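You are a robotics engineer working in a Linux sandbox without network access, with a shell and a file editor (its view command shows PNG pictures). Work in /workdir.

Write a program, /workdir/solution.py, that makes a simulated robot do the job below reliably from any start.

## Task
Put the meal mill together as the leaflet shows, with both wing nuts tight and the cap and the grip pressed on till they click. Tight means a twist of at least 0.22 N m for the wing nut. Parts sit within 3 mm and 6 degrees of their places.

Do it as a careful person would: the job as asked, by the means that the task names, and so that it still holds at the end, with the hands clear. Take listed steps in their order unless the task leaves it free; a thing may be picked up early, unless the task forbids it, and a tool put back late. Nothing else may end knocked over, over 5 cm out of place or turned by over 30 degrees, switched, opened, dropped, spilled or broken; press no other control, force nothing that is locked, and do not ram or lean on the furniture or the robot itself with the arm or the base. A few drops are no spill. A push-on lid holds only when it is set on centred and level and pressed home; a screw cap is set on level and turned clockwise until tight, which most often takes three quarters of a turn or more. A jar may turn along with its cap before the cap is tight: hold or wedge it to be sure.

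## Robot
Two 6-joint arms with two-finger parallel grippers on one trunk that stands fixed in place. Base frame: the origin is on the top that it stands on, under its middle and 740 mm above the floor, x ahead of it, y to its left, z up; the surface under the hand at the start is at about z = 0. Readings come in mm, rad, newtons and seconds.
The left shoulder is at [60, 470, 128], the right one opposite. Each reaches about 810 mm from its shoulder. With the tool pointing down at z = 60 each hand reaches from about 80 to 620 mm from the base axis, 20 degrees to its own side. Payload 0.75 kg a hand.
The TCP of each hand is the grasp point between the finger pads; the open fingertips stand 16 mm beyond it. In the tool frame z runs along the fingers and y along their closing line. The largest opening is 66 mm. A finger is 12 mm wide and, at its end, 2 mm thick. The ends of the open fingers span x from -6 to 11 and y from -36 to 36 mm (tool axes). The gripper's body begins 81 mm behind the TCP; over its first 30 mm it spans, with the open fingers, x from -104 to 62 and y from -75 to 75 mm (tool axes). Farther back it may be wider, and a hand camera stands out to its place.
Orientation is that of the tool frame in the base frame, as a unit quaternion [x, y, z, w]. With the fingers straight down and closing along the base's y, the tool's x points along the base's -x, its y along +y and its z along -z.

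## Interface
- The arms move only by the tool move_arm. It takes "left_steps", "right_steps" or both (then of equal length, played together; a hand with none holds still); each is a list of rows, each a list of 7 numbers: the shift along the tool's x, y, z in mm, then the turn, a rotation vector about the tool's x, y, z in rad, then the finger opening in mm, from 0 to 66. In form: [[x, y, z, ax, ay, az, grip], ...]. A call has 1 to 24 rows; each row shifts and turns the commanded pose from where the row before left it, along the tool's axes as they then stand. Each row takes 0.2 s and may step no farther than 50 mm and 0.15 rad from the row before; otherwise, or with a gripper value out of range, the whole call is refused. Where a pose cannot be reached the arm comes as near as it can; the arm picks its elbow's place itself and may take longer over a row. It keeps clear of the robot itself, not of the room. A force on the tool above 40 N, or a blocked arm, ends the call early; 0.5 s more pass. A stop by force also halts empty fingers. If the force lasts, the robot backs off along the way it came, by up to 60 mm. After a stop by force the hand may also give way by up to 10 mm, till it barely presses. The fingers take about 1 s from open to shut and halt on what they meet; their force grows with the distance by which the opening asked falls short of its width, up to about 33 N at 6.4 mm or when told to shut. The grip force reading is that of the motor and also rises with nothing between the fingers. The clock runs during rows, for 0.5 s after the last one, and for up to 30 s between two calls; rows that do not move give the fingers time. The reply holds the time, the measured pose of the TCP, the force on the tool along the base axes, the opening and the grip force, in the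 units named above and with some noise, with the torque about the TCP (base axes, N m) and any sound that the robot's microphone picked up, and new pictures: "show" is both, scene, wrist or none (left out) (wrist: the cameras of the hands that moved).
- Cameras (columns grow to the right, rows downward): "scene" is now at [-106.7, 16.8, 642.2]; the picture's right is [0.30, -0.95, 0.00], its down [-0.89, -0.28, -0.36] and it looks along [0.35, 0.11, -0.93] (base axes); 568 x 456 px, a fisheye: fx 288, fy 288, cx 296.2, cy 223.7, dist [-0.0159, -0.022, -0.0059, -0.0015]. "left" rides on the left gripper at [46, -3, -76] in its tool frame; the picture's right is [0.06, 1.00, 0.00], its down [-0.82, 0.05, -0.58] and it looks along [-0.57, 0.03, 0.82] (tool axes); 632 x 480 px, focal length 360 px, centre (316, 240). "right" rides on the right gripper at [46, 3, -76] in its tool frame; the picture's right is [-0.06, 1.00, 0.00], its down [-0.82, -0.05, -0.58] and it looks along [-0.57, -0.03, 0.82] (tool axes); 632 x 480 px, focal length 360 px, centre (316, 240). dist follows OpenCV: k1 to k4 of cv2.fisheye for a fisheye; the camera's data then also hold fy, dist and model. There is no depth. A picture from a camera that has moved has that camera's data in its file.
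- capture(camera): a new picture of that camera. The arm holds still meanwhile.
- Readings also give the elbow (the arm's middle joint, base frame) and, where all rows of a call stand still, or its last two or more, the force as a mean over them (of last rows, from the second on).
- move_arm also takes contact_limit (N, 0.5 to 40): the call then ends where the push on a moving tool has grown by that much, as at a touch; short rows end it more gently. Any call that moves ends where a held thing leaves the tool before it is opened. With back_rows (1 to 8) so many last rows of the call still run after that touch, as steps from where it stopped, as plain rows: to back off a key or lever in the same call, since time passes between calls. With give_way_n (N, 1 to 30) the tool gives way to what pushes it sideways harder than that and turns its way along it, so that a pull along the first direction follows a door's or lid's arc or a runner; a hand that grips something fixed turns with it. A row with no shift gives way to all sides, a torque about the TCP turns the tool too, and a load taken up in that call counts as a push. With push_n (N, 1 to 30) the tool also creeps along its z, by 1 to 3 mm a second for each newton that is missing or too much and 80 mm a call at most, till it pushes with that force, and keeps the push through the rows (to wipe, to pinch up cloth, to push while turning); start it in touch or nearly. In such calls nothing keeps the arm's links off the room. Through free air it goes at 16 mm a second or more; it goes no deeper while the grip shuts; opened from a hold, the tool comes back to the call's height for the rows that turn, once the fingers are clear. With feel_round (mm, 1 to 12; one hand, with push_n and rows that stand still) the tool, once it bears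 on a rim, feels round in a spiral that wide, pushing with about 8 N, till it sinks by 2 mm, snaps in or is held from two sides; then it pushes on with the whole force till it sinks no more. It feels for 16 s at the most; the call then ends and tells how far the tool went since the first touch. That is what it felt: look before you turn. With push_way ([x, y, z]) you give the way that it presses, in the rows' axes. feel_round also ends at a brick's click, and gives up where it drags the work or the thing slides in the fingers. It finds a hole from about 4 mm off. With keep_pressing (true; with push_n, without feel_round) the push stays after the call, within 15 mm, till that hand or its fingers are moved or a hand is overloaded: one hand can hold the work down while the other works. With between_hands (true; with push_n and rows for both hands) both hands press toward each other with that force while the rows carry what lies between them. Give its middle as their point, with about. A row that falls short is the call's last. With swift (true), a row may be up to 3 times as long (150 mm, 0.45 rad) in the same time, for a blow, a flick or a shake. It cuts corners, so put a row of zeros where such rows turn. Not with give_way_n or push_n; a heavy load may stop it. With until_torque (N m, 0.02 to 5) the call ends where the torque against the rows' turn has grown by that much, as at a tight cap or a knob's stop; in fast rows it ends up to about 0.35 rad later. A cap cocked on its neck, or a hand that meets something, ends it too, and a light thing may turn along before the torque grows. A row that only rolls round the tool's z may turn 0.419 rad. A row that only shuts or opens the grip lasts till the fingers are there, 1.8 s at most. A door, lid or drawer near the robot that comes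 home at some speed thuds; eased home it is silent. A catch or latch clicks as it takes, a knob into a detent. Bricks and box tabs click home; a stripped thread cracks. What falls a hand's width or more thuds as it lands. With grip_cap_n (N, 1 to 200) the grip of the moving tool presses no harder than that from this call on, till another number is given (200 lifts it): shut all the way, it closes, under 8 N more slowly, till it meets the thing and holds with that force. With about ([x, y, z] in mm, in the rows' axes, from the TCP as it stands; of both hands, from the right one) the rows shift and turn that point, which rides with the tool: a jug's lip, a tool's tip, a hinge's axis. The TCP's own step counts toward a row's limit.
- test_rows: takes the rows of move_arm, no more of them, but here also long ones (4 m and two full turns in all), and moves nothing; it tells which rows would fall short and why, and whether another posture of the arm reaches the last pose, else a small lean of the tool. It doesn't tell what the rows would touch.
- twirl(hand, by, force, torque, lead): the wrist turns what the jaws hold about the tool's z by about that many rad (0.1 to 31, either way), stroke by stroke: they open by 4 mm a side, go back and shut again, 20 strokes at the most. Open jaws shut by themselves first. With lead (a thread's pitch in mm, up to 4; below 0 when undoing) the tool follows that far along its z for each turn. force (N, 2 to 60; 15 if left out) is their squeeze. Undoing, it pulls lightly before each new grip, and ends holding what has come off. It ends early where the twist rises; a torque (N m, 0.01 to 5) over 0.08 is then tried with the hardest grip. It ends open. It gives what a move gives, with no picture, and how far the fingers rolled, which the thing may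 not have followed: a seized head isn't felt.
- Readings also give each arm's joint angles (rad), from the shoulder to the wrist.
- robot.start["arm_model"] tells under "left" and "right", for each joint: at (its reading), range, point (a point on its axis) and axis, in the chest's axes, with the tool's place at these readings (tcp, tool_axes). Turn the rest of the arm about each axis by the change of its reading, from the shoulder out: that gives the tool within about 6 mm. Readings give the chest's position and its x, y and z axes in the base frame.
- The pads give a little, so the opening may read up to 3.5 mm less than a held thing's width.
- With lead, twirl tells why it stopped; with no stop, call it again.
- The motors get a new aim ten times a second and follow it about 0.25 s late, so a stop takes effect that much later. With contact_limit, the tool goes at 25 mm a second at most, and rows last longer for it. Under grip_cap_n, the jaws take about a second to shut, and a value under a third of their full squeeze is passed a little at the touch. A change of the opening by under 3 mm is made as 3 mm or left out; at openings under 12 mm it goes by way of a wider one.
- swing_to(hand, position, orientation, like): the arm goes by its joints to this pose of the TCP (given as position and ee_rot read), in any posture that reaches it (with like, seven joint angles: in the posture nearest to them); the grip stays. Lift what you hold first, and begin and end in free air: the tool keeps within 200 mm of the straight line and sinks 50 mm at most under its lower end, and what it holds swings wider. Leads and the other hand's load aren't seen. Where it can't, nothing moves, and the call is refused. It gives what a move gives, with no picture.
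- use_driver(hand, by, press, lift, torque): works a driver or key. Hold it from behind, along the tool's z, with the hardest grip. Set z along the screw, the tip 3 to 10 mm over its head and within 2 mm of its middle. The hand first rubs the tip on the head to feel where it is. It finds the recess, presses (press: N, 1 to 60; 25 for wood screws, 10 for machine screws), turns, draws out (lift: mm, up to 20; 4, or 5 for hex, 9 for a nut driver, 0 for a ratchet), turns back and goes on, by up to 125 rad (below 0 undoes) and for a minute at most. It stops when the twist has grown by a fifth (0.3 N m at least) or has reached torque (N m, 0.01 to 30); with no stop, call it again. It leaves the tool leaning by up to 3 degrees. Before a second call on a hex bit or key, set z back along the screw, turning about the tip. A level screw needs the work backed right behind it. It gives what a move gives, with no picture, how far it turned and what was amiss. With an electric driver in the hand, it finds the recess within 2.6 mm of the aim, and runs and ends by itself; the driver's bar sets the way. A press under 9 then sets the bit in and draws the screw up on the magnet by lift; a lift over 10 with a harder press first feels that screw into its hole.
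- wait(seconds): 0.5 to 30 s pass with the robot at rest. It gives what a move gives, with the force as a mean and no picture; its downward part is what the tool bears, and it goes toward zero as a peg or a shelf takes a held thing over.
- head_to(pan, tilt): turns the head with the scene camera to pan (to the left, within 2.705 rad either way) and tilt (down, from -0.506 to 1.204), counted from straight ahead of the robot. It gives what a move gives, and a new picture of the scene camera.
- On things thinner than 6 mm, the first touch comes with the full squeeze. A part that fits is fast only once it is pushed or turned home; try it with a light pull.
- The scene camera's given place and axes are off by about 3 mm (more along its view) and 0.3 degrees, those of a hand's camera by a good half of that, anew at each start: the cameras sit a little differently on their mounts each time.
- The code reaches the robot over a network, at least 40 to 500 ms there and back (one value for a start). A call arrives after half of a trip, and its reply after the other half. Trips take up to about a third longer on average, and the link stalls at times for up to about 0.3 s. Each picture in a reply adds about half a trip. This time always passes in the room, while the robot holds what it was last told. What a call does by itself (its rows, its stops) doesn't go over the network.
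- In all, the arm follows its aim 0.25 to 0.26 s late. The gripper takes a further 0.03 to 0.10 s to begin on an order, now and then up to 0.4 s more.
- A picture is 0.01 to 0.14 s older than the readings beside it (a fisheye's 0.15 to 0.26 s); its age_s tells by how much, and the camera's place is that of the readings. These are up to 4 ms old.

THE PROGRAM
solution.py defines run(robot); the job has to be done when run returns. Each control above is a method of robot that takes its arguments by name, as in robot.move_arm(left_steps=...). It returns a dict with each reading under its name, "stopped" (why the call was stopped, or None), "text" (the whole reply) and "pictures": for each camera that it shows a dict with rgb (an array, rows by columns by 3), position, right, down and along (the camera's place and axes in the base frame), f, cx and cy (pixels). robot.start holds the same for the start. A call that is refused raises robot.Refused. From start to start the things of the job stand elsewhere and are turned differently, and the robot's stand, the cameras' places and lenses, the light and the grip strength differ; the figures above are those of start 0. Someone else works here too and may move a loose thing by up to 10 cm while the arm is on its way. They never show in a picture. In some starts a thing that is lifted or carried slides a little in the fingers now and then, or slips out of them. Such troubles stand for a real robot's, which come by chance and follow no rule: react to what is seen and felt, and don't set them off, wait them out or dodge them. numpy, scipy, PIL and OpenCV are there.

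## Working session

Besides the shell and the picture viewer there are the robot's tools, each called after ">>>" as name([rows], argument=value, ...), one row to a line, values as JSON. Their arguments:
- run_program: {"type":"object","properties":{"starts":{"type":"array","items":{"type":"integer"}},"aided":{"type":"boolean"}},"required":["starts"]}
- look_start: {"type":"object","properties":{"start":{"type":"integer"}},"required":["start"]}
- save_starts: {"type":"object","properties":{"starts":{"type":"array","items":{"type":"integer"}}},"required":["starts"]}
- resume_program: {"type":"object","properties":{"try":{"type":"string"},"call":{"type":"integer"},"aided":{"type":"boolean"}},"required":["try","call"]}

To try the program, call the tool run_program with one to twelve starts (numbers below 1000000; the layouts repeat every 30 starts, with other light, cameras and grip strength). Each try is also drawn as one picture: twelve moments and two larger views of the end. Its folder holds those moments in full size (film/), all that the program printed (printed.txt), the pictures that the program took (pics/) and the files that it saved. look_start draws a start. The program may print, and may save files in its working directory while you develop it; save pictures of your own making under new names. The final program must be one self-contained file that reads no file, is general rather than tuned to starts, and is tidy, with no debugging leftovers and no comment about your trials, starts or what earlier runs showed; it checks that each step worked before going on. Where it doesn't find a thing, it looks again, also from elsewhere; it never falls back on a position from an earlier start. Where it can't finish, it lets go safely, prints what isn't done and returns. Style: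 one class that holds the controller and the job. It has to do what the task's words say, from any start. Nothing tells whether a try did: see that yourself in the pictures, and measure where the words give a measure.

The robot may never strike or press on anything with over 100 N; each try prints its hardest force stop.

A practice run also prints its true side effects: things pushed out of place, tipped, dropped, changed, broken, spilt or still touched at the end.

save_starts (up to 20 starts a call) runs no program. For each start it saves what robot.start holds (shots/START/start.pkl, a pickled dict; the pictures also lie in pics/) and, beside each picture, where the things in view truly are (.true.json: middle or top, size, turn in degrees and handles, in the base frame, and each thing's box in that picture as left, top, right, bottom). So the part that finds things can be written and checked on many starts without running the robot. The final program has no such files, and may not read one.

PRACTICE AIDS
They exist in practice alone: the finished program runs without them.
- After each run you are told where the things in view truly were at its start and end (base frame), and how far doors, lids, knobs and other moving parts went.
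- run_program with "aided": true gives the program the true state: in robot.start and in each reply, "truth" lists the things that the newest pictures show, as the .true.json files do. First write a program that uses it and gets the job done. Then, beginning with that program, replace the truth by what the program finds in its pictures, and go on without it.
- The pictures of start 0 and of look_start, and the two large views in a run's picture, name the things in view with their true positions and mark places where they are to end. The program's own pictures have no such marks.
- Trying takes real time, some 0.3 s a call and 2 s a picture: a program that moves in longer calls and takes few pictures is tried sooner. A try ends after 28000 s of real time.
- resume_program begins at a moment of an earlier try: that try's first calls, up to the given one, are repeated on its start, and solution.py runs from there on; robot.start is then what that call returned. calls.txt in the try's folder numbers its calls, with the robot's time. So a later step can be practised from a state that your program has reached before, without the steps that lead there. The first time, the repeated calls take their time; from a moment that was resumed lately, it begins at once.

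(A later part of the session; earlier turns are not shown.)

```bash
cd /workdir; cat src/f_plan.py
```

```text
    # ---------------------------------------------------------------------- planning

    def named(self, name):
        return self.all_named(name)[0]

    def seat_of(self, step):
        return self.named(step.base).pose @ step.seat

    def way_of(self, step):
        return self.mill.pose[:3, :3] @ step.way

    def pan_corridor(self):
        """Points on the table in front of the mill, where the pan has to pass."""
        return placed(self.mill.pose, list(product(range(-190, -50, 5), range(-30, 31, 5), [10])))

    def free_places(self, thing):
        """Some poses on the table, well apart, in which a part could be set down."""
        kind, spots = thing.kind, placed(self.mill.pose, WORK_AREA)
        spots = spots[(spots[:, 0] > 80) & (spots[:, 0] < 560) & (abs(WORK_AREA[:, 1]) < 440)]
        points = np.r_[self.fixtures([thing]), placed(self.mill.pose, [circle(r, 0, 60) for r in (60, 115)])[0:2].reshape(-1, 3)]
        if not any(pan.seated for pan in self.all_named('pan')):
            points = np.r_[points, self.pan_corridor(), self.pan_corridor() - (30, 0, 0)]
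        near = cKDTree(points[points[:, 2] < 260, :2])
        room = near.query(spots[:, :2])[0]
        merit = np.where(room > 30, room.clip(0, 90 + kind.radius) - 0.12 * abs(spots[:, 1]), -np.inf)
        places = []
        for _ in range(12):
            if merit.max() > -np.inf:
                spot = spots[merit.argmax()]
                merit[norm(spots - spot, axis=1) < 100] = -np.inf
                places += [pose for pose in resting_poses(kind, *spot[:2], step=30) if pose[2, 2] > -0.9
                           and near.query(placed(pose, kind.cloud[::5])[:, :2])[0].min() > 20]
        return places

    def first_costs(self, hand, tools, grips, rise):
        """The least that grips at these tool poses can cost: by reach, lean and the table alone."""
        costs = np.full(tools.shape[:-2], np.inf)
        lowest = (tools[..., 2, :3] @ HAND_CORNERS.T.astype(tools.dtype)).min(-1) + tools[..., 2, 3]
        widths = np.array([grip.width for grip in grips])[:, None]
        slant = abs(tools[..., 2, 1])
        fine = (lowest - slant * (widths / 2 + 7) > 1.2) & (slant < 0.5) & (tools[..., 2, 2] < 0.2)
        room = np.minimum(joint_room(self.joints_for(hand, tools[fine])),
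                          joint_room(self.joints_for(hand, shift(*rise) @ tools[fine])))
        costs[fine] = np.where(room > 0.02, 0.03 / (room.clip(0, 1) + 0.05), np.inf)
        return costs + 2 * slant * (widths > 5) + np.array([grip.cost for grip in grips])[:, None] / 2

    def least_gap(self, hand, poses, points, opening):
        """The least clearance at some tool poses; the test ends at the first one that fails."""
        least = 12.0
        for joints in self.joints_for(hand, np.array(poses)):
            if joint_room(joints) < -0.05:
                return 0.0
            least = min(least, self.clearance(hand, joints, points, opening, enough=least))
            if least < 1.2:
                return 0.0
        return least

    def table_cost(self, hand, kind, pose, grip, points):
        """What the lack of room adds to the cost of a grip on a part that rests at this pose."""
        tool, opening = pose @ grip.pose, min(FULL_OPENING, grip.width + 14)
        poses = [tool @ shift(z=-back) for back in (0, 20, grip.run_up)]
        least = self.least_gap(hand, poses, np.r_[points, placed(pose, kind.cloud).astype(np.float32)], opening)
        least = min(least, self.least_gap(hand, [shift(z=35) @ tool], points, grip.width))
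        return 2.5 / least if least > 1.2 else np.inf

    def seat_cost(self, hand, step, seat, grip, points):
        """The same for a part on its way to the seat; also how far before it to let go."""
        way, kind, best = self.way_of(step), KINDS[step.name], (np.inf, 0.0)
        for drop in np.linspace(0, step.drop, int(step.drop / 4) + 2):
            pose = shift(*(-drop * way)) @ seat
            tool = pose @ grip.pose
            least = self.least_gap(hand, [tool @ shift(z=-back) for back in (0, 20, grip.run_up - 15)], points,
                                   min(FULL_OPENING, grip.width + 9))
            if least > 1.2:
                best = min(best, (2.5 / least + drop / 15, drop))
            if least > 5:
                break
        if best[0] < np.inf:
            poses = [shift(*(-ahead * way)) @ seat @ grip.pose
                     for ahead in np.linspace(step.entry, best[1], int(step.entry / 25) + 2)[:-1]]
            least = self.least_gap(hand, poses, points, grip.width)
            best = (best[0] + 2.5 / least if least > 1.2 else np.inf, best[1])
        return best

    def plan(self, thing, step=None, without=()):
        """The first of the cheapest moves that bring a part to its seat, or just to a free spot.

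        On its way the part may be set down on the table, to turn it or to change hands.
        """
        kind, grips, hands = thing.kind, thing.kind.grips, list(SIDE)
        points = self.fixtures([thing, *without])
        poses = np.array([grip.pose for grip in grips])[:, None]
        turns = rz(np.arange(kind.order) * 2 * pi / kind.order)
        places = [thing.pose, *self.free_places(thing)]
        # costs[place, hand, grip, turn] start as lower bounds, and are made true where they matter.
        costs = np.array([[self.first_costs(hand, place @ turns @ poses, grips, (0, 0, 35)) for hand in hands]
                          + np.array(0.8 * (place[2, 2] < 0.9)) for place in places])
        costs += np.array([[1.5 * sum(failure == (hand, id(grip)) for failure in self.failures) for grip in grips]
                           for hand in hands])[..., None]
        tables, allowed = Record(costs=costs, least=costs.min(-1), known=np.zeros(costs.shape, bool)), set()
        if step:
            seats = self.seat_of(step) @ rz(np.arange(step.order) * 2 * pi / step.order)
            costs = np.array([self.first_costs(hand, seats @ poses, grips, -step.entry * self.way_of(step))
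                              for hand in hands]) + self.seat_bias(step, seats, poses)
            goals = Record(costs=costs, least=costs.min(-1), known=np.zeros(costs.shape, bool))
            drops = np.zeros(costs.shape)
        for count in range(4000):
            # values[n][hand, grip] is the cost still to come for a held part, with n more stops allowed.
            values = [goals.least if step else tables.least[1:].min(0, initial=np.inf)]
            stops = []
            for _ in range(3 if step else 0):
                onward = (tables.least[1:] + values[-1]).min((1, 2), initial=np.inf)
                stops.append(tables.least[1:] + onward[:, None, None] + 2.5)
                values.append(np.minimum(values[0], stops[-1].min(0, initial=np.inf)))
            place, chain = 0, []
            for level in range(len(values) - 1, -1, -1):
                total = tables.least[place] + values[level]
                h, g = np.unravel_index(total.argmin(), total.shape)
                if np.isinf(total[h, g]):
                    return None
                chain.append((place, h, g, tables.costs[place, h, g].argmin()))
                if step and values[level][h, g] == values[0][h, g]:
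                    chain.append((h, g, goals.costs[h, g].argmin()))
                    break
                place = 1 + (stops[level - 1] if step else tables.least[1:])[:, h, g].argmin()
                chain.append((place, h, g, tables.costs[place, h, g].argmin()))
            unknown = [at for at in chain if not (tables if len(at) == 4 else goals).known[at]]
            for at in unknown:
                (h, g, k), book = at[-3:], tables if len(at) == 4 else goals
                if book is tables:
                    extra = self.table_cost(hands[h], kind, places[at[0]] @ turns[k], grips[g], points)
                else:
                    extra, drops[at] = self.seat_cost(hands[h], step, seats[k], grips[g], points)
                book.costs[at] += max(extra - (0.4 if book is tables else 0.8) - count / 250, -0.1)
                book.known[at], book.least[at[:-1]] = True, book.costs[at[:-1]].min()
            for at in chain[:2] * (not unknown):
                if len(at) == 4 and at not in allowed:
                    hand, tool = hands[at[1]], places[at[0]] @ turns[at[3]] @ grips[at[2]].pose
                    allowed.add(at)
                    if not all(self.allowed(hand, self.joints_for(hand, tool @ shift(z=-back))) for back in (0, 55)):
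                        tables.costs[at], unknown = np.inf, [at]
                        tables.least[at[:-1]] = tables.costs[at[:-1]].min()
            if not unknown:
                (_, h, g, k), end = chain[:2]
                final = len(end) == 3
                return Record(hand=hands[h], grip=grips[g], turn=turns[k], final=final, moves=len(chain) // 2,
                              goal=inv(self.seat_of(step)) @ seats[end[-1]] if final
                              else places[end[0]] @ turns[end[-1]], drop=drops[end] if final else 0.0)
        return None

    def seat_bias(self, step, seats, poses):
        """What a stage adds to the cost of each grip and turn at its seat."""
        if step.name == 'crank':
            return np.where(seats[:, :3, 0] @ self.mill.pose[:3, 1] < -0.7, 0.0, np.inf)
        if step.name == 'pan':
            return np.where(poses[..., 1, 3] < -25, 0.0, np.inf)
        return np.where(abs(poses[..., 2, 1]) < 0.6, 0.0, np.inf)

    def loose_parts(self, but=None):
        return [thing for thing in self.things if thing.kind.grips and not thing.seated and thing is not but]

    def blocker(self, thing, step):
        """The loose part that leaves no room to move this one, if there is such a part."""
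        near = cKDTree(placed(thing.pose, thing.kind.cloud))
        if step and step.name == 'pan':
            near = cKDTree(np.r_[near.data, self.pan_corridor()])
        others = sorted(self.loose_parts(thing), key=lambda t: near.query(placed(t.pose, t.kind.cloud))[0].min())
        if self.plan(thing, step, others):
            return next(t for i, t in enumerate(others) if self.plan(thing, step, others[:i + 1]))
        return None

    def can_pick(self, thing, points):
        """Whether some hand could take a part up among these points."""
        kind = thing.kind
        poses = thing.pose @ rz(np.arange(kind.order) * 2 * pi / kind.order)
        for hand in SIDE:
            costs = self.first_costs(hand, poses @ np.array([grip.pose for grip in kind.grips])[:, None], kind.grips,
                                     (0, 0, 35))
            if any(self.table_cost(hand, kind, poses[k], kind.grips[g], points) < np.inf
                   for g, k in zip(*np.nonzero(costs < np.inf))):
                return True
        return False

    def misplaced(self):
        """The loose parts that lie in the pan's way, or that the growing mill would put out of reach."""
        corridor, points = cKDTree(self.pan_corridor()[:, :2]), self.fixtures(self.loose_parts())
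        seats, found = {'mill': self.mill.pose}, []
        for step in STAGES:
            for thing in self.all_named(step.name) * (step.name not in seats and step.name != 'pan'):
                if not thing.seated and (corridor.query(placed(thing.pose, thing.kind.cloud)[:, :2])[0].min() < 8
                                         or not self.can_pick(thing, points)):
                    found.append(thing)
            seats[step.name] = seats[step.base] @ step.seat
            points = np.r_[points, placed(seats[step.name], KINDS[step.name].cloud).astype(np.float32)]
        return found
```

```bash
cd /workdir; cat src/g_work.py
```

```text
    # ---------------------------------------------------------------------- handling

    def track(self, hand, view):
        """Finds, in the hand's own picture, how its load lies in the fingers."""
        arm, tool = self.arms[hand], self.pose_at(hand)
        load, sigma, pinch = arm.load, (1.5, 0.5, 1.5, 0.02, 0.06, 0.03), tool @ shift(3, 0, 9)
        slid = Record(**vars(load))
        improve([view], load, sigma, pinch, hops_for(load.kind, (0, 2.5), (2, 2.5), (4, 0.1)))
        if load.fit < 0.6:
            starts = [pinch @ shift(z=z) @ ry(tilt) @ inv(pinch) @ slid.pose
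                      for z in (-5, 0, 5) for tilt in np.linspace(-0.6, 0.6, 13)]
            locate([view], slid, starts, 8, (3, 3, 3, 0.05, 0.05, 0.05), level=False, keep=5)
            improve([view], slid, sigma, pinch, hops_for(load.kind, (4, 0.06)))
            if slid.fit > load.fit + 0.06:
                load.pose, load.fit = slid.pose, slid.fit
        arm.held = inv(tool) @ load.pose
        return load.fit

    def check_hold(self, hand):
        """Looks whether the load has shifted in the fingers and, if it has, notes its new place."""
        arm = self.arms[hand]
        held, kind = arm.held, arm.load.kind
        self.track(hand, self.look(hand))
        moved = norm(placed(arm.held, kind.cloud) - placed(held, kind.cloud), axis=1).mean()
        self.report('   hold moved %.1f' % moved, arm.load, self.pose_at(hand) @ held)
        if moved < 2 + kind.radius / 50:
            arm.held, arm.load.pose = held, self.pose_at(hand) @ held

    def side_views(self, hand, target, count):
        """Pictures of the work by the other hand, from sides well apart and clear of this hand's later poses."""
        arm, views = self.arms[hand], []
        own = unit(target - (self.pose_at(hand) @ arm.lens)[:3, 3])
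        keep_off = [self.arm_cloud(hand, q) for q in self.joints_for(hand, np.array(arm.later)) if joint_room(q) > -0.5]

        def cost_of(rays):
            alike = sum((unit(rays[:, :2]) @ unit(view.pose[:2, 2])) ** 2 for view in views)
            return 4 * alike + (unit(rays) @ own) ** 2 + norm(rays, axis=1) / 150 + abs(unit(rays)[:, 2])

        for _ in range(count):
            if self.face(OTHER[hand], target, 22, (180, 220, 270, 330), (8, 18, 30, 42), cost_of, keep_off, 90):
                views.append(self.look(OTHER[hand]))
        return views

    def turning_parts(self):
        """The shaft, once it is seated, and after it all that turns with it."""
        return sorted((t for t in self.things if t.seated and t.name in TURNING), key=lambda t: t.name != 'shaft')

    def move_shaft(self, pose):
        """Notes a new pose of the shaft, for the parts on it too."""
        change = pose @ inv(self.named('shaft').pose)
        for part in self.turning_parts():
            part.pose = change @ part.pose

    def upright_shaft(self):
        """The shaft's pose when it does not lean: in the middle of its bearing, and of the bridge."""
        foot, heading = self.mill.pose @ STAGES[1].seat, self.named('shaft').pose[:3, 0]
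        x, y, z = next((placed(inv(foot), t.pose[:3, 3]) for t in self.all_named('bridge') if t.seated), (0, 0, 1))
        heading = heading @ foot[:3, :3]
        return foot @ nudge([0, 0, 0, -y / z, x / z, 0]) @ rz(np.arctan2(heading[1], heading[0]))

    def sight(self, hand, focus, thing=None, sides=2):
        """Fits the cameras, the shaft and one more thing to pictures of the mill near a point.

        The thing is the hand's load, or else a part that is given.
        """
        arm = self.arms[hand]
        arm.trim = np.eye(4)
        views = [self.look(hand)]
        if thing is None:
            thing, sigma = arm.load, (2, 2, 2, 0.03, 0.03, 0.02)
            thing.pose = self.pose_at(hand) @ arm.held
            self.track(hand, views[0])
        else:
            sigma = (3, 3, 0.3, 0.003, 0.003, 0.02) if thing.name == 'pan' else (1, 1, 3, 0.02, 0.02, 0.1)
        views += self.side_views(hand, focus, sides)
        given, turning = views[0].pose, [t for t in self.turning_parts() if t is not thing]
        if turning:
            self.move_shaft(self.upright_shaft())
        groups = [joined([t for t in self.things if t.seated and t is not thing and t.name not in TURNING])]
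        groups += [joined(turning)] if turning else []
        freedoms = [loose(view, (1, 1, 1, 0.004, 0.004, 0.004), shift(*focus)) for view in views]
        refine(views, groups[:1], freedoms, (6, 4, 3, 2), [*groups[1:], thing], focus)
        for shaft in groups[1:]:
            lean = 0.004 if any(t.name == 'bush' for t in turning) else 0.03
            headings = [np.arctan2(*view.pose[1::-1, 2]) for view in views[1:] or views]
            leans = (lean, lean if abs(np.sin(headings[0] - headings[-1])) > 0.4 else 0.0007)
            foot = shift(*placed(shaft.pose, (0, 0, 15))) @ rz(headings[0])
            freedoms.append(loose(shaft, (0.1, 0.1, 0.5, *leans, 0.1), foot))
            hops = hops_for(KINDS['shaft'], *((3 + i, size * leans[i]) for size in (1.5, 0.7) for i in (0, 1)))
            improve(views, shaft, freedoms[-1].sigma, foot, hops, [groups[0], thing])
        if thing is arm.load:
            thing.pose = views[0].pose @ inv(given) @ thing.pose
        freedoms.append(loose(thing, sigma, shift(*middle_of(thing))))
        hops = hops_for(thing.kind, (0, 2.5), (1, 2.5), (2, 2.5))
        improve(views, thing, sigma, freedoms[-1].pivot, hops, groups)
        freedoms = [loose(free.item, free.sigma, free.pivot, free.pivot @ free.rest) for free in freedoms]
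        refine(views, [*groups, thing], freedoms, (9, 6, 4, 3, 2, 2), focus=focus)
        if turning:
            pose = thing.pose
            self.move_shaft(groups[1].pose)
            thing.pose = pose
        tool = thing.pose @ inv(arm.held) if thing is arm.load else views[0].pose @ inv(arm.lens)
        arm.trim = inv(self.pose_at(hand)) @ tool
        return views

    def grasp(self, thing, hand, grip):
        """Closes the hand, which stands before a part, on it. Returns whether it holds it."""
        arm, goal = self.arms[hand], thing.pose @ grip.pose
        self.straight(hand, goal @ shift(z=-12), 7)
        self.straight(hand, goal, 4)
        if self.error_from(hand, goal, goal[:3, 2]) > 1.5:
            self.settle(hand, goal, goal[:3, 2], tolerance=1.2, tries=2)
        self.report('grasp', Record(pose=self.pose_at(hand)), goal)
        self.open_to(hand, 0)
        if abs(arm.opening + 1.5 - grip.width) > 3 + grip.width / 8:
            self.report('bad width %.1f' % arm.opening, thing, thing.pose)
            self.release(hand, grip)
            return False
        arm.held = inv(self.pose_at(hand)) @ thing.pose
        arm.held[1, 3] = inv(grip.pose)[1, 3]
        arm.load, arm.width = thing, arm.opening
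        return True

    def pick(self, thing, move):
        """Takes a part up from where it rests. Returns whether the hand holds it."""
        hand, grip, arm = move.hand, move.grip, self.arms[move.hand]
        thing.pose = thing.pose @ move.turn
        self.park(OTHER[hand])
        poses = [thing.pose @ grip.pose @ shift(z=-back) for back in (0, 20, 32, grip.run_up)]
        openings = np.minimum(grip.width + np.array([32, 22, 14]), FULL_OPENING)
        gaps = [min(7, self.least_gap(hand, poses, self.fixtures([thing]), opening)) for opening in openings]
        arm.order = next(opening for opening, room in zip(openings, gaps) if room > gaps[-1] - 0.3)
        if not self.travel(hand, self.joints_for(hand, poses[-1])):
            return False
        self.straight(hand, poses[2])
        view, before = self.look(hand), thing.pose
        locate([view], thing, [before], 4, (1.5, 1.5, 0.7, 0.004, 0.004, 0.03), level=False)
        self.report('pre-grasp', thing, before)
        if thing.score < 0.25:
            thing.pose = before
            self.straight(hand, poses[-1])
            return False
        move.origin = thing.pose
        if not self.grasp(thing, hand, grip):
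            return False
        self.straight(hand, shift(z=35) @ self.pose_at(hand), 6)
        before = thing.pose
        self.track(hand, self.look(hand))
        self.report('in hand', thing, before)
        return True

    def release(self, hand, grip):
        """Lets go and backs away."""
        self.arms[hand].load = None
        self.open_to(hand, grip.width + 9)
        self.straight(hand, self.pose_at(hand) @ shift(z=15 - grip.run_up))

    def set_down(self, move, place):
        """Sets the load down at a resting pose. Returns whether it got there."""
        hand, arm = move.hand, self.arms[move.hand]
        thing = arm.load
        if not self.travel(hand, self.joints_for(hand, shift(z=35) @ place @ inv(arm.held))):
            return False
        self.track(hand, self.look(hand))
        goal = place @ inv(arm.held)
        self.straight(hand, shift(z=10) @ goal, 7)
        self.straight(hand, shift(z=-0.5) @ goal, 3, touching=True)
        self.report('set down', thing, place)
        self.release(hand, move.grip)
        thing.pose = place
        return True

    # ----------------------------------------------------------------------- fitting

    def before_seat(self, step, move, distance):
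        """The pose of a part on its way, so far before its seat."""
        pose = self.seat_of(step) @ shift(*(-distance * step.seat[:3, :3].T @ step.way)) @ move.goal
        if step.name == 'bridge' and distance > 40:
            pose = shift(*(placed(self.named('shaft').pose, (0, 0, 196)) - self.mill.pose[:3, 3])[:2]) @ pose
        return pose

    def tool_for(self, step, move, distance):
        return self.before_seat(step, move, distance) @ inv(self.arms[move.hand].held)

    def ahead(self, step, move):
        """How far the load has still to go."""
        return (self.seat_of(step) - self.arms[move.hand].load.pose)[:3, 3] @ self.way_of(step)

    def advance(self, step, move, distance, stride):
        """Moves the load on along its way, a stride at a time, till it is there or falls short."""
        ahead = self.ahead(step, move)
        for target in np.linspace(ahead, distance, int(abs(ahead - distance) / stride) + 2)[1:]:
            self.straight(move.hand, self.tool_for(step, move, target), 2.5, touching=True, onward=True)
            if self.ahead(step, move) - target > 4.5:
                break

    def wiggle(self, step, move):
        """Presses the load lightly on what stops it, while it circles and turns a little."""
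        hand, share = move.hand, np.linspace(0, 1, 24)
        sway = 1.4 * np.sin(pi * share) * [np.cos(6 * pi * share), np.sin(6 * pi * share)]
        poses = (self.before_seat(step, move, self.ahead(step, move) - 3.5) @ shift(*sway)
                 @ rz(step.slew * np.sin(2 * pi * share)) @ inv(self.arms[hand].held))
        path = self.joints_for(hand, poses)
        if joint_room(path).min() > -0.12:
            self.follow(hand, path, touching=True, onward=True)

    def aim_at(self, step, move, gate):
        """Lines the load up, by sight, just before a gate."""
        hand, way = move.hand, self.way_of(step)
        for _ in range(3):
            self.sight(hand, placed(self.before_seat(step, move, gate), step.nose))
            self.report('sighted', self.arms[hand].load, self.before_seat(step, move, gate + 4))
            if gate != step.gates[0]:
                self.right_shaft()
            goal = self.tool_for(step, move, gate + 4)
            error = self.error_from(hand, goal, way)
            miss = self.settle(hand, goal, way, 4.0)
            self.report('settled %.2f' % miss, self.arms[hand].load, self.before_seat(step, move, gate + 4))
            if error < 3:
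                break

    def right_shaft(self):
        """Lets the part that is threaded on the loose shaft lead it upright."""
        if self.turning_parts() and not any(bush.seated for bush in self.all_named('bush')):
            self.move_shaft(self.upright_shaft())

    def pass_gate(self, step, move, gate):
        """Leads the load through a gate. Returns whether it got through."""
        hand, past = move.hand, max(gate - 9, move.drop, step.click)
        for attempt in range(4):
            if gate == step.gates[0] or attempt:
                self.aim_at(step, move, gate)
            else:
                self.advance(step, move, gate + 3, 14)
            for wiggles in range(2):
                if wiggles:
                    self.wiggle(step, move)
                self.advance(step, move, past, 5)
                self.check_hold(hand)
                self.report('gate %d/%d short %.1f' % (gate, wiggles, self.ahead(step, move) - past), self.arms[hand].load, self.before_seat(step, move, gate))
                if self.ahead(step, move) < past + 3:
                    self.right_shaft()
                    return True
            self.straight(hand, shift(*(-8 * self.way_of(step))) @ self.pose_at(hand), 3, touching=True)
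        return False

    def seat_error(self, step, move, thing):
        """Finds a part that was let go on the mill. Returns how far it stands off its seat."""
        thing.pose, sigma = self.before_seat(step, move, 0), (1, 1, 3, 0.02, 0.02, 0.1)
        views = self.sight(move.hand, middle_of(thing), thing, 1)
        best = thing.fit + 0.1, thing.pose
        for distance in range(6, int(step.gates[0]) + 8, 6) if thing.fit < 0.55 else ():
            thing.pose = self.before_seat(step, move, distance)
            refine(views, [thing], [loose(thing, sigma)], (9, 5, 3, 2), [t for t in self.things if t.seated])
            best = max(best, (thing.fit, thing.pose), key=lambda trial: trial[0])
        thing.fit, thing.pose = best
        self.report('let go', thing, self.before_seat(step, move, 0))
        error = step_of(inv(self.before_seat(step, move, 0)) @ thing.pose)
        return max(abs(error[:3] @ move.goal[:3, :3].T @ step.seat[:3, :3].T @ step.way), 25 * norm(error[3:5]))

    def insert(self, step, move):
        """Brings the load to its seat and lets go of it there. Returns whether it sits there."""
        hand, arm = move.hand, self.arms[move.hand]
        thing, gate = arm.load, step.gates[0]
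        entry = shift(z=30 * step.way[0]) @ self.tool_for(step, move, step.entry)
        if not self.travel(hand, self.joints_for(hand, entry)):
            return False
        self.straight(hand, self.tool_for(step, move, step.entry))
        arm.later = [self.tool_for(step, move, distance) @ shift(z=-back)
                     for distance, back in ((step.entry, 0), (gate, 0), (0, 0), (0, move.grip.run_up - 15))]
        if step.entry > gate + 40:
            self.sight(hand, middle_of(thing), sides=1)
            self.report('entry', thing, self.before_seat(step, move, step.entry))
        self.straight(hand, self.tool_for(step, move, gate + 7), 5)
        for _ in range(3):
            try:
                gates = [gate for gate in step.gates if gate < self.ahead(step, move) + 3]
                if not all(self.pass_gate(step, move, gate) for gate in gates):
                    break
                self.advance(step, move, move.drop or step.click - 3, 10)
                self.report('seat', thing, self.before_seat(step, move, 0))
                slipped = False
            except InterruptedError as slip:
                print(slip)
                slipped = True
            self.release(hand, move.grip)
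            error = self.seat_error(step, move, thing)
            if thing.fit < 0.45 and slipped:
                raise InterruptedError(f'the {thing.name} is not on its seat')
            if error < max(2.2, move.drop - 1) + step.click or thing.fit < 0.45:
                if thing.fit < 0.45:
                    thing.pose = self.before_seat(step, move, 0)
                thing.seated = True
                return True
            self.open_to(hand, move.grip.width + 12)
            if not self.grasp(thing, hand, move.grip):
                return False
        self.straight(hand, self.tool_for(step, move, step.entry), 5, touching=True)
        self.straight(hand, entry)
        return False

    # --------------------------------------------------------------------- fastening

    def stand_over(self, thing, height, opening, offset=3.6):
        """Brings fingertips, as upright as can be, to a height on the axis of a part on the mill.

        Returns the hand that stands there, or None.
        """
        point = placed(thing.pose, (0, 0, height))
        for lean, hand in product(range(0, 31, 2), sorted(SIDE, key=lambda hand: norm(SHOULDER[hand] - point))):
            axes = pointing(np.arctan2(*(point - SHOULDER[hand])[1::-1]), radians(lean)) @ shift(-offset, 0, -16)
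            poses = shift(*point) @ shift(z=np.array([0, 32])) @ axes
            if joint_room(self.joints_for(hand, poses)).min() > 0.04:
                break
        else:
            return None
        self.park(OTHER[hand])
        self.arms[hand].order = FULL_OPENING
        if not self.travel(hand, self.joints_for(hand, poses[1])):
            return None
        self.arms[hand].later = [pose @ rz(roll) for pose in poses for roll in np.linspace(-2.8, 2.8, 9)]
        self.sight(hand, point, thing)
        self.open_to(hand, opening)
        goal = shift(*placed(thing.pose, (0, 0, height))) @ axes
        miss = self.settle(hand, goal, tolerance=0.8)
        self.report('over lean %d miss %.1f' % (lean, miss), Record(pose=self.pose_at(hand)), goal)
        return hand if miss < 2.5 else None

    def roll(self, hand, angle, pace=0.14, **options):
        """Turns the last joint alone, clockwise from above, to an angle. Returns whether it got there."""
        arm = self.arms[hand]
        goal = np.append(arm.stance[:5], SIDE[hand] * angle)
        first = np.append(arm.stance[:5], arm.goal[5])
        path = np.linspace(first, goal, int(abs(goal - first).max() / pace) + 2)[1:]
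        return self.follow(hand, path, touching=True, onward=True, **options)

    def twist(self, hand):
        """The torque with which the work resists a clockwise turn."""
        return -np.dot(self.reply[hand + '_moment'], forward(hand, self.arms[hand].joints)[:3, 2])

    def tighten(self, nut):
        """Runs a wing nut down its post, with the fingers as a fork between its wings."""
        bottom = self.named('bridge').pose[2, 3] + 10
        hand = self.stand_over(nut, bottom + 10.5 - nut.pose[2, 3], 50, 0.0)
        if not hand:
            return False
        arm, last, tight = self.arms[hand], 2.7, False
        arm.stance, wings = arm.goal, (inv(self.pose_at(hand)) @ nut.pose)[:2, 1]
        angle = (SIDE[hand] * arm.joints[5] + np.arctan2(wings[1], wings[0]) + 2.8) % pi - 2.8
        for stroke in range(16):
            self.roll(hand, angle)
            self.open_to(hand, 22)
            if not self.roll(hand, last, 0.07, until_torque=0.16):
                self.report('stop twist %.2f at %.2f' % (self.twist(hand), SIDE[hand] * arm.joints[5]), nut, nut.pose)
                for angle in np.arange(SIDE[hand] * arm.joints[5], last + 0.1, 0.025):
                    self.roll(hand, angle)
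                    self.report('  twist %.2f at %.3f/%.3f' % (self.twist(hand), angle, SIDE[hand] * arm.joints[5]), nut, nut.pose)
                    tight = self.twist(hand) > TIGHT
                    if tight:
                        break
            self.report('stroke twist %.2f' % self.twist(hand), nut, nut.pose)
            self.roll(hand, SIDE[hand] * arm.joints[5] - 0.3)
            self.open_to(hand, 50)
            self.peek(hand, nut)
            if tight:
                break
            angle = last - pi - 0.95
        self.straight(hand, shift(z=32) @ self.pose_at(hand))
        return self.confirm(nut, hand, bottom) and tight

    def peek(self, *_):
        pass

    def confirm(self, thing, hand, height):
        """Whether a part that was driven home is seen at this height."""
        self.open_to(hand, FULL_OPENING)
        start = shift(z=height - thing.pose[2, 3]) @ thing.pose
        thing.pose = start
        views = self.sight(hand, middle_of(thing), thing, 1)
        if thing.name == 'wing nut':
            locate(views, thing, start @ rz(np.arange(0, pi, 0.15)), 3, (0.5, 0.5, 3, 0.02, 0.02, 0.1), level=False)
        self.report('confirm', thing, start)
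        return thing.pose[2, 3] < height + 2.0

    def press(self, step, thing):
        """Pushes on the top of a part with the closed fingers, by small steps, till it clicks."""
        hand = self.stand_over(thing, thing.kind.mesh.corners[:, 2].max() + 3, 0)
        if not hand:
            return False
        arm, clicks = self.arms[hand], self.clicks
        start, rest, push = self.pose_at(hand), np.array(self.reply[hand + '_wrist_force']), np.zeros(3)
        for _ in range(50):
            clicked = self.clicks > clicks
            aside = 0.12 * (push[:2] - push[:2].clip(-3, 3))
            moved = self.send(hand, [shift(*aside, -2.5 if push[2] < 18 else -1.2) @ arm.aim])
            push = self.reply[hand + '_wrist_force'] - rest
            self.report('push %s' % push.round(), Record(pose=self.pose_at(hand)), start)
            if clicked or not moved or push[2] > 34 or norm((self.pose_at(hand) - start)[:2, 3]) > 6:
                break
        self.straight(hand, start, 3, touching=True, onward=True)
        self.straight(hand, shift(z=29) @ start)
        return self.confirm(thing, hand, self.seat_of(step)[2, 3]) and self.clicks > clicks

    def square_crank(self):
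        """Turns the crank by its grip till it lies along the bridge, as in the leaflet."""
        grip, axis = self.named('grip'), self.mill.pose
        for _ in range(3):
            x, y, _ = placed(inv(axis), grip.pose[:3, 3])
            hand = abs(x) > 2 and self.stand_over(grip, 40, 48)
            if not hand:
                break
            x, y, _ = placed(inv(axis), grip.pose[:3, 3])
            turn = axis @ rz(np.arctan2(-x, -y)) @ inv(axis)
            goal = turn @ self.pose_at(hand)
            self.open_to(hand, 0)
            self.straight(hand, goal, 2, touching=True, onward=True)
            self.release(hand, Record(width=40, run_up=55))
            self.move_shaft(turn @ self.named('shaft').pose)
            self.confirm(grip, hand, grip.pose[2, 3])

    # ----------------------------------------------------------------------- the job

    def report(self, *_):
        pass

    def fetch(self, step):
        """A loose part for a stage, just seen from near; None if none can be found."""
        side, searches = np.sign(step.seat[1, 3]), 0
        for _ in range(9):
            spare = [thing for thing in self.all_named(step.name) if not thing.seated]
            if not spare:
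                self.search(step.name, searches % 2 == 1)
                searches += 1
                continue
            thing = max(spare, key=lambda thing: side * thing.pose[1, 3])
            if self.inspect(thing):
                return thing
        return None

    def handle(self, thing, step=None, depth=0):
        """Makes one move with a part, or with one that is in its way.

        Returns whether the part has come to its seat or, without a stage, to a free spot.
        """
        move = self.plan(thing, step)
        if move is None:
            blocker = self.blocker(thing, step) if depth < 2 else None
            if blocker is not None and self.inspect(blocker):
                self.handle(blocker, None, depth + 1)
            return False
        try:
            if self.pick(thing, move):
                if self.insert(step, move) if move.final else self.set_down(move, move.goal):
                    return move.final or not step
                if self.arms[move.hand].load is not None and not self.set_down(move, move.origin):
                    raise RuntimeError(f'there is no way to put the {thing.name} down')
        except InterruptedError as slip:
            print(slip)
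            self.straight(move.hand, shift(z=30) @ self.pose_at(move.hand))
            self.forget(thing)
            self.search(thing.name, False)
        else:
            self.failures.append((move.hand, id(move.grip)))
        return False

    def make_room(self):
        """Moves the parts that are in the way to free spots."""
        for _ in range(10):
            misplaced = self.misplaced()
            if not misplaced:
                break
            thing = misplaced[self.random.integers(len(misplaced))]
            if self.inspect(thing):
                self.handle(thing)
            elif thing.name in self.missing():
                self.search(thing.name, False)

    def fit_part(self, step):
        """Does one stage of the leaflet. Returns whether it is done."""
        for _ in range(10):
            thing = self.fetch(step)
            if thing is None:
                return False
            clicks = self.clicks
            if self.handle(thing, step):
                if step.name == 'wing nut':
                    return any(self.tighten(thing) for _ in range(2))
                return not step.click or self.clicks > clicks or any(self.press(step, thing) for _ in range(3))
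        return False

    def prepare(self):
        """Calibrates the arms and finds all things. Returns whether the mill was found."""
        if not self.find_mill():
            return False
        self.take_over()
        for hand in SIDE:
            self.park(hand)
        self.find_clutter()
        self.find(self.survey(self.calibrate()), ['block', 'board', *self.missing()])
        if self.missing():
            self.search(None, True)
        return True
```

```bash
cd /workdir; cat tools/devjob.py tools/dev.py tools/find_test.py tools/show.py tools/fshow.py tools/ed.py tools/lg.sh ex/collect.py; ls runs | tail -30; df -h . | tail -1
```

```text
from dev import *
import io
NAME={'meal pan':'pan','mill shaft':'shaft','feed worm':'worm','crank grip':'grip','shaft cap':'cap'}
def truth_things(start):
    seen={}
    for c in ('scene','left','right'):
        for t in json.load(open(f'/workdir/shots/{start%30}/pics/000_{c}.true.json'))['things']: seen[(t['name'],tuple(t['centre']))]=t
    return list(seen.values())
def truth_pose(t):
    n=NAME.get(t['name'],t['name']);K=KINDS[n];c=np.array(t['centre'])
    yaw=radians(t['yaw'])+(pi/2 if n in('bridge','hopper') else 0)
    if t['tilt']<20: R=rz(yaw)
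    elif t['tilt']>160: R=rz(yaw)@ry(pi)
    else: R=rz(yaw)@rx(radians(90 if n!='grip' else 87))@rz(-pi/2)
    return n,shift(*c)@R@shift(*-K.middle)
def new(n,T): return Record(name=n,kind=KINDS[n],pose=T,seated=False)
def keep_outs(M): return [new('leaflet',M),new('tin',M@shift(268,-490))]
def from_truth(L):
    out=[]
    for t in L:
        if t['name'] in('peg board','shaft block','bridge rest'): continue
        n,T=truth_pose(t);out.append(new(n,T))
        if n=='shaft': out.append(new('block',T@shift(30,0,-6)@rz(pi/2)))
        if n=='bridge': out.append(new('rest',T@shift(0,0,-12)))
    return out
def start_no(): return int(os.getcwd().split('start')[-1].split('_')[0])
class Saver(pickle.Pickler):
    def persistent_id(self,o):
        if isinstance(o,Record):
            for n,k in KINDS.items():
                if k is o: return n
class Loader(pickle.Unpickler):
    def persistent_load(self,n): return KINDS[n]
def save(o,f):
    with open(f,'wb') as h: Saver(h).dump(o)
def load(f): return Loader(open(f,'rb')).load()
class Spy:
    "counts and logs the calls"
    def __init__(self,robot,job): self.r=robot;self.start=robot.start;self.Refused=robot.Refused;self.job=job;self.n=0;self.log=[];self.spent=0
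    def __getattr__(self,name):
        f=getattr(self.r,name)
        def call(**k):
            t=time.time();r=f(**k);self.spent+=time.time()-t;self.n+=1;self.last=r
            if r.get('truth'): self.truth=r['truth']
            if name not in('capture','test_rows'):
                self.log.append(dict(n=self.n,name=name,args=k,reply={a:b for a,b in r.items() if a not in('pictures','truth')},aim={h:a.aim for h,a in self.job.arms.items()},lag={h:a.lag for h,a in self.job.arms.items()},way={h:a.way for h,a in self.job.arms.items()}))
                extra=[l for l in r['text'].split('\n') if any(w in l.lower() for w in('click','thud','sound','felt','feel','crack','as far as','twist','slid'))]
                if r['stopped'] or extra: self.job.say('   [%d %s] %s %s'%(self.n,name,r['stopped'],' | '.join(extra)[:400]))
            return r
        return call
class Logged:
    "keeps every view, with the things as they were believed, for later study"
    tag=''
    def setup(self):
        self.robot=Spy(self.robot,self);self.views=[];self.t0=time.time();self.out=open('log.txt','w')
    def say(self,*a): print(*a,file=self.out,flush=True)
    def look(self,camera):
        v=super().look(camera);r=self.robot.last
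        v.rgb=r['pictures'][camera]['rgb'];v.tag=self.tag;v.truth=r.get('truth');v.n=self.robot.n;v.pose0=v.pose;v.table=self.table_colour[camera]
        v.before=[(t.name,t.pose,t.seated) for t in self.things];self.pending=getattr(self,'pending',[])+[v]
        return v
    def flush(self,keep=False):
        os.makedirs('v',exist_ok=True)
        for v in getattr(self,'pending',[]):
            d={k:x for k,x in vars(v).items() if k not in('image','edges','clear','colours','rgb','open')};d['after']=[(t.name,t.pose,t.seated) for t in self.things]
            d['png']=cv2.imencode('.png',v.rgb)[1];pickle.dump(d,open('v/%04d.pkl'%v.n,'wb'))
        self.pending=[]
    def report(self,what,thing,ref):
        e=step_of(inv(ref)@thing.pose);e[:3]=ref[:3,:3]@e[:3];e[3:]=np.degrees(ref[:3,:3]@e[3:])
        V=[v.n for v in getattr(self,'pending',[])];self.flush()
        self.say('  %4d %-22s d=%s r=%s fit %.2f sc %.2f open %s %s'%(self.robot.n,what,e[:3].round(1),e[3:].round(1),getattr(thing,'fit',0),getattr(thing,'score',0),[round(a.opening,1) for a in self.arms.values()],V or ''))
    def true(self,names):
        T=getattr(self.robot,'truth',None)
        if isinstance(T,dict): T=T['things']
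        if isinstance(T,list): self.say('      TRUE',' ; '.join('%s %s y%d t%d'%(t['name'],np.round(t['centre']).astype(int),t['yaw'],t['tilt']) for t in T if NAME.get(t['name'],t['name']) in names and t['centre'][2]>24))
    def survey(self,views):
        V=super().survey(views)
        if not hasattr(self,'views_n'): self.views_n=[v.n for v in V];self.view_poses=[v.pose for v in V];self.say('misfit',len(self.misfit),np.sqrt((self.misfit**2).mean(0)),'views',len(V))
        self.flush();return V
    def check_truth(self):
        import find_test;self.found=[];bad,sc,ex=find_test.check(self,'start%d'%start_no());self.say('FOUND bad',bad,'missing',self.missing())
    def search(self,name,everywhere):
        self.say('  SEARCH',name,everywhere);super().search(name,everywhere);self.flush();self.say('   got',[(t.name,middle_of(t).round(),round(float(t.score),2)) for t in self.all_named(name) if not t.seated],'missing',self.missing())
    def misplaced(self):
        r=super().misplaced();self.say('  misplaced',[t.name for t in r]);return r
    def peek(self,hand,thing):
        if self.robot.start.get('truth'): self.look(OTHER[hand]);self.true((thing.name,))
    def sight(self,hand,*a,**k):
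        V=super().sight(hand,*a,**k);T=self.turning_parts()
        self.say('      views',[(round(float(np.degrees(np.arctan2(*v.pose[1::-1,2])))),round(float(np.degrees(np.arcsin(-v.pose[2,2]))))) for v in V],'shaft lean %s yaw %.0f'%(np.degrees(T[0].pose[:2,2]).round(1),np.degrees(np.arctan2(*T[0].pose[1::-1,0]))%90) if T else '','trim',step_of(self.arms[hand].trim)[:3].round(1));return V
    def confirm(self,thing,*a):
        r=super().confirm(thing,*a);self.true((thing.name,'crank'));return r
    def insert(self,step,move):
        r=super().insert(step,move);self.true((step.name,'shaft'));return r
    def inspect(self,thing):
        b=thing.pose;n=thing.name;r=super().inspect(thing);self.report('inspect %s%s'%(n,'' if r else ' NO '+thing.name),thing,b);return r
    def plan(self,thing,step=None,without=()):
        t=time.time();m=super().plan(thing,step,without)
        if len(without): return m
        self.say('  plan',thing.name,'NONE' if m is None else '%s pitch %d final %s moves %d drop %.0f to %s'%(m.hand,round(np.degrees(np.arctan2(-m.grip.pose[2,0],-m.grip.pose[2,2]))),m.final,m.moves,m.drop,m.goal[:3,3].round()),'%.1fs'%(time.time()-t));return m
    def travel(self,hand,goal,*a,**k):
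        r=super().travel(hand,goal,*a,**k)
        if not r: self.say('  travel failed',hand,np.round(goal,2))
        return r
    def checkpoint(self,name):
        self.flush();d={k:v for k,v in vars(self).items() if k not in('robot','views','out','pending','reply','t0','found')}
        save(dict(state=d,n=self.robot.n),f'ck_{name}.pkl');pickle.dump(self.robot.log,open('calls.pkl','wb'))
        self.say('CHECKPOINT',name,'call',self.robot.n,'real %.0f (robot %.0f) clock %.0f'%(time.time()-self.t0,self.robot.spent,self.reply['clock']))
    def restore(self,f):
        D=load(f);self.floor=0.0;vars(self).update(D['state']);self.robot.n=D['n'];self.reply=self.robot.start
def load_view(run,n):
    if not os.path.isdir(run): run=glob.glob(f'/workdir/runs/{run}*')[0]
    v=Record(**pickle.load(open(f'{run}/v/{n:04d}.pkl','rb')));v.rgb=cv2.imdecode(v.png,1)
    v.image=cv2.GaussianBlur(v.rgb.astype(np.float32),(0,0),0.7);v.clear=np.ones(v.image.shape[:2],np.float32)
    for s in v.screens: v.clear*=1-silhouette(v,s)
    v.edges=edge_map(v.image)*v.clear[...,None];v.colours=colour_maps(v.image,v.clear,v.table);return v
"""dev helpers: load the pieces in src/ as one namespace, draw overlays, fit dimensions"""
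import sys,glob,pickle,os,time,json,linecache
sys.path[:0]=['/workdir','/workdir/tools']
SOURCE=''.join(open(_f).read() for _f in sorted(glob.glob('/workdir/src/[a-z]_*.py')))
linecache.cache['full.py']=(len(SOURCE),None,SOURCE.splitlines(True),'full.py')
exec(compile(SOURCE,'full.py','exec'))
from mont import mont
np.set_printoptions(precision=2,suppress=True,linewidth=200)
def cam_pose(p):
    T=shift(*p['position']);T[:3,:3]=Rotation.from_matrix(np.array([p['right'],p['down'],p['along']]).T).as_matrix();return T
def read_pose(r,h):
    T=shift(*r[h+'_position']);T[:3,:3]=Rotation.from_quat(r[h+'_ee_rot']).as_matrix();return T
def raw_view(p,pose=None,screens=()):
    image=cv2.GaussianBlur(p['rgb'].astype(np.float32),(0,0),0.7)
    return Record(image=image,rgb=p['rgb'],focal=p['f'],centre=np.array([p['cx'],p['cy']])-0.5,dist=p.get('dist'),pose=cam_pose(p) if pose is None else pose,screens=list(screens),edges=edge_map(image),clear=np.ones(image.shape[:2],np.float32))
def draw(v,things,s=2,crop=None,gam=0.75,at=None,screens=(),dots=True):
    src=getattr(v,'rgb',None);src=v.image if src is None else src
    im=cv2.resize((255*(src[:,:,::-1]/255)**gam).astype(np.uint8),None,fx=s,fy=s,interpolation=cv2.INTER_CUBIC);allu=[]
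    F=[(t,facing(t.kind.mesh,inv(v.pose)@t.pose)) for t in (*things,*screens)]
    for k,t in enumerate(things):
        u=outline(v,t.kind.mesh,t.pose,[*v.screens,*(f for a,f in F if a is not t)],spacing=7/s).pixels;allu.append(u)
        if dots:
            for x,y in (u+0.5)*s-0.5: cv2.circle(im,(int(x*16),int(y*16)),9,[(0,255,0),(255,0,255),(255,255,0)][k%3],-1,cv2.LINE_AA,4)
    if crop:
        cw,ch=(crop,crop) if np.isscalar(crop) else crop
        u=pixels_of(v,np.array([at])) if at is not None else allu[0] if allu and len(allu[0]) else np.array([[316,240]])
        c=((u.min(0)+u.max(0))/2*s).astype(int);x0=int(np.clip(c[0]-cw//2,0,max(0,im.shape[1]-cw)));y0=int(np.clip(c[1]-ch//2,0,max(0,im.shape[0]-ch)));im=im[y0:y0+ch,x0:x0+cw]
    return np.ascontiguousarray(im if v.dist is not None else im[::-1,::-1])
def dimfit(make,d,views,poses,fixed=(),reaches=(4,3,2,2,1.5),prior=2.0,sig=(3,3,3,.02,.02,.02),verbose=True,poses0=None):
    "each view has its own world pose of the thing, with a prior sig in the thing's axes"
    d=dict(d);d0=dict(d);names=[k for k in d if k not in fixed];nd=len(names);P0=list(poses0 or poses);poses=list(poses);W=np.array(sig,float)**-2
    for reach in reaches:
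        m=make(Record(**d));dV=[(make(Record(**{**d,k:d[k]+0.01})).corners-m.corners)/0.01 for k in names];obs=[]
        for v,T in zip(views,poses):
            o=outline(v,m,T,v.screens,2);obs.append((o,*find_edges(v,o,reach)) if len(o.points) else None)
        x=np.zeros(nd)
        for it in range(4):
            N=nd+6*len(views);H=np.zeros((N,N));g=np.zeros(N)
            H[:nd,:nd]+=np.eye(nd)/prior**2;g[:nd]+=(x+[d[k]-d0[k] for k in names])/prior**2;rs=[]
            for i,(v,ob) in enumerate(zip(views,obs)):
                T=poses[i];k=np.arange(nd+6*i,nd+6*i+6);H[k,k]+=W;g[k]+=W*step_of(inv(P0[i])@T)
                if ob is None: continue
                o,goal,w=ob;E=m.edges[o.edge];dp=[a[E[:,0]]*(1-o.share[:,None])+a[E[:,1]]*o.share[:,None] for a in dV]
                p=o.points+sum(a*b for a,b in zip(dp,x))
                f=lambda T,p:((pixels_of(v,placed(T,p))-goal)*o.normals).sum(1)
                r=f(T,p)
                J=np.stack([(f(T,p+0.01*a)-r)/0.01 for a in dp]+[(f(T@nudge(e),p)-r)/e.sum() for e in np.diag([.01]*3+[1e-4]*3)],1)
                c=max(0.5,reach*0.25);ww=w/(1+(r/c)**2)**2/c**2/4
                ix=np.r_[:nd,k];H[np.ix_(ix,ix)]+=J.T@(J*ww[:,None]);g[ix]+=J.T@(ww*r);rs.append((w*(abs(r)<0.9)).mean())
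            s=-np.linalg.solve(H,g);x+=s[:nd]
            poses=[T@nudge(s[nd+6*i:nd+6*i+6]) for i,T in enumerate(poses)]
        for k,a in zip(names,x): d[k]+=a
    sd=np.sqrt(np.diag(inv(H)))[:nd]
    if verbose: print(' '.join('%s=%.2f(%.2f)'%(k,d[k],s) for k,s in zip(names,sd)));print('fit',np.round(rs,2))
    return d,poses
from devjob import *
ALL=['block','board']+[s.name for s in STAGES]
def setup(d):
    a=Assembler.__new__(Assembler);vars(a).update(load(d+'/ck_0.pkl')['state'])
    V=[load_view(d,n) for n in a.views_n]
    for v,p in zip(V,a.view_poses): v.pose=p
    a.things=[t for t in a.things if t.name in('mill','leaflet','tin')];a.misses=[];return a,V
def check(a,d):
    T=truth_things(int(d.split('start')[-1]));F={'peg board':'board','shaft block':'block','bridge rest':'rest',**NAME};bad=[];sc=[];used=[]
    for t in T:
        n=F.get(t['name'],t['name']);c=[x for x in a.things if x.name==n]
        if not c: bad.append(n+' MISSING');continue
        x=min(c,key=lambda x:norm(middle_of(x)-t['centre']));e=norm(middle_of(x)-t['centre']);tilt=np.degrees(np.arccos(np.clip(x.pose[2,2],-1,1)));used.append(x);x.score=getattr(x,'score',0);sc.append('%s %.2f'%(n[:4],x.score))
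        if e>7 or abs(tilt-t['tilt'])>25: bad.append('%s off %.0f tilt %.0f/%d sc %.2f'%(n,e,tilt,t['tilt'],x.score))
    return bad,sc,['%s %s %.2f'%(x.name,middle_of(x).round(),getattr(x,'score',0)) for x in a.things[3:] if not any(x is u for u in used)]
if __name__=='__main__':
    for d in [d for p in sys.argv[1:] for d in sorted(glob.glob('/workdir/runs/%s*'%p))]:
        a,V=setup(d);t=time.time();a.find(V,ALL);bad,sc,ex=check(a,d);print(d[-11:],'%.0fs'%(time.time()-t),'BAD',bad,'EXTRA',ex)
        if os.environ.get('V'): print('   ',' '.join(sc))
"show.py run scale crop name n n n ... : overlays of the believed poses"
from devjob import *
run,s,crop,name=sys.argv[1],float(sys.argv[2]),int(sys.argv[3]),sys.argv[4];ims=[];lab=[]
for a in sys.argv[5:]:
    v=load_view(run,int(a.rstrip('bn')));L=v.before if a.endswith('b') else v.after
    if a.endswith('b'): v.pose=v.pose0
    T=[Record(name=n,kind=KINDS[n],pose=p) for n,p,_ in L if hasattr(KINDS[n],'mesh')]
    c=[t for t in T if t.name==name]
    c.sort(key=lambda t:norm(placed(inv(v.pose),middle_of(t))[:2]));T=c+[t for t in T if t.name!=name]
    at=placed(c[0].pose,(0,0,0) if name=='shaft' and a.endswith('x') else c[0].kind.middle) if c else None
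    ims.append(draw(v,T,s,crop or None,at=at,dots=not a.endswith('n')));lab.append(f'{a} {v.camera} {v.tag}')
mont(ims,'/workdir/view/a.png',min(len(ims),max(1,1900//ims[0].shape[1])),1,lab)
"fshow.py run x y : the survey views that show a spot best, with what was found"
from find_test import *
d='/workdir/runs/'+sys.argv[1];p=np.array([float(sys.argv[2]),float(sys.argv[3]),10.]);a,V=setup(d);a.find(V,ALL)
print(check(a,d)[::2]);print([(t.name,middle_of(t).round(),round(t.score,2),round(np.degrees(np.arctan2(*t.pose[1::-1,0])))) for t in a.things if t.name in('board','block','bridge','spacer')])
V=[v for v in V if a.shown(v,v.pose,p[None],30)[0][0]];V.sort(key=lambda v:-scale_at(v,p)*unit(v.pose[:3,3]-p)[2])
T=[t for t in a.things if t.name not in('leaflet','tin')]
ims=[draw(v,T,2.5,460,at=p,dots=k) for k in (True,False) for v in V[:4]];mont(ims,'/workdir/view/a.png',4,1,[str(v.n) for v in V[:4]]*2)
def sub(f,a,b):
    f='/workdir/src/'+f+'.py' if '.' not in f else '/workdir/'+f
    s=open(f).read();assert s.count(a)>=1,(f,a);open(f,'w').write(s.replace(a,b,1))
def cut(f,a,b,new=''):
    "replace from the start of a up to the start of b"
    f='/workdir/src/'+f+'.py' if '.' not in f else '/workdir/'+f
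    s=open(f).read();i=s.index(a);j=s.index(b,i) if b else len(s);open(f,'w').write(s[:i]+new+s[j:])
#!/bin/bash
# lg.sh run from-pattern max-lines
d=/workdir/runs/$1; [ -d $d ] || d=$(ls -d /workdir/runs/${1:-*}* | tail -1)
sed -E 's/ +/ /g; s/\[ /[/g; s/ \]/]/g; s/-0\. /0 /g; s/\. / /g; s/\.\]/]/g; s/ open \[[^]]*\]//; s/ fit 0.00 sc 0.00//; s/ sc [0-9.]+//' $d/log.txt | sed -n "/${2:-.}/,\$p" | awk '/travel failed|as far as/{n++; if(n>4) next} {print}' | cut -c1-${W:-150} | head -n ${3:-70}; tail -n 6 $d/printed.txt | cut -c1-200
a=Dev(robot);a.setup();a.tag='prepare';a.prepare();a.check_truth();a.checkpoint('found');a.checkpoint(0)
book=[]
T=[truth_pose(t) for t in truth_things(start_no()) if t['name'] not in('peg board','shaft block','bridge rest')]
for n,P in sorted(T,key=lambda x:x[1][1,3]):
    if n=='shaft': continue
    k=KINDS[n];m=placed(P,k.middle)+np.append(a.random.normal(size=2)*2,0);a.tag=n
    shot=m,k.radius+12,130+k.radius*1.3
    V=a.views_of(*shot,75);V=a.views_of(*shot,45,1,V)
    book.append((n,P,m,[v.n for v in V]));a.say(n,[round(float(np.degrees(np.arcsin(-v.pose[2,2])))) for v in V]);a.flush()
    pickle.dump(book,open('book.pkl','wb'))
a.checkpoint('end')
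016_start0
017_start0
018_start2
019_start2
020_start0
021_start0
022_start0
023_start0
024_start0
025_start1
025_start15
025_start3
025_start7
026_start0
027_start0
028_start0
028_start1
028_start2
029_start0
029_start1
029_start13
029_start2
029_start4
029_start7
030_start0
030_start12
030_start18
030_start28
030_start4
030_start9
/dev/vda        252G  5.6G   76G   7% /
```

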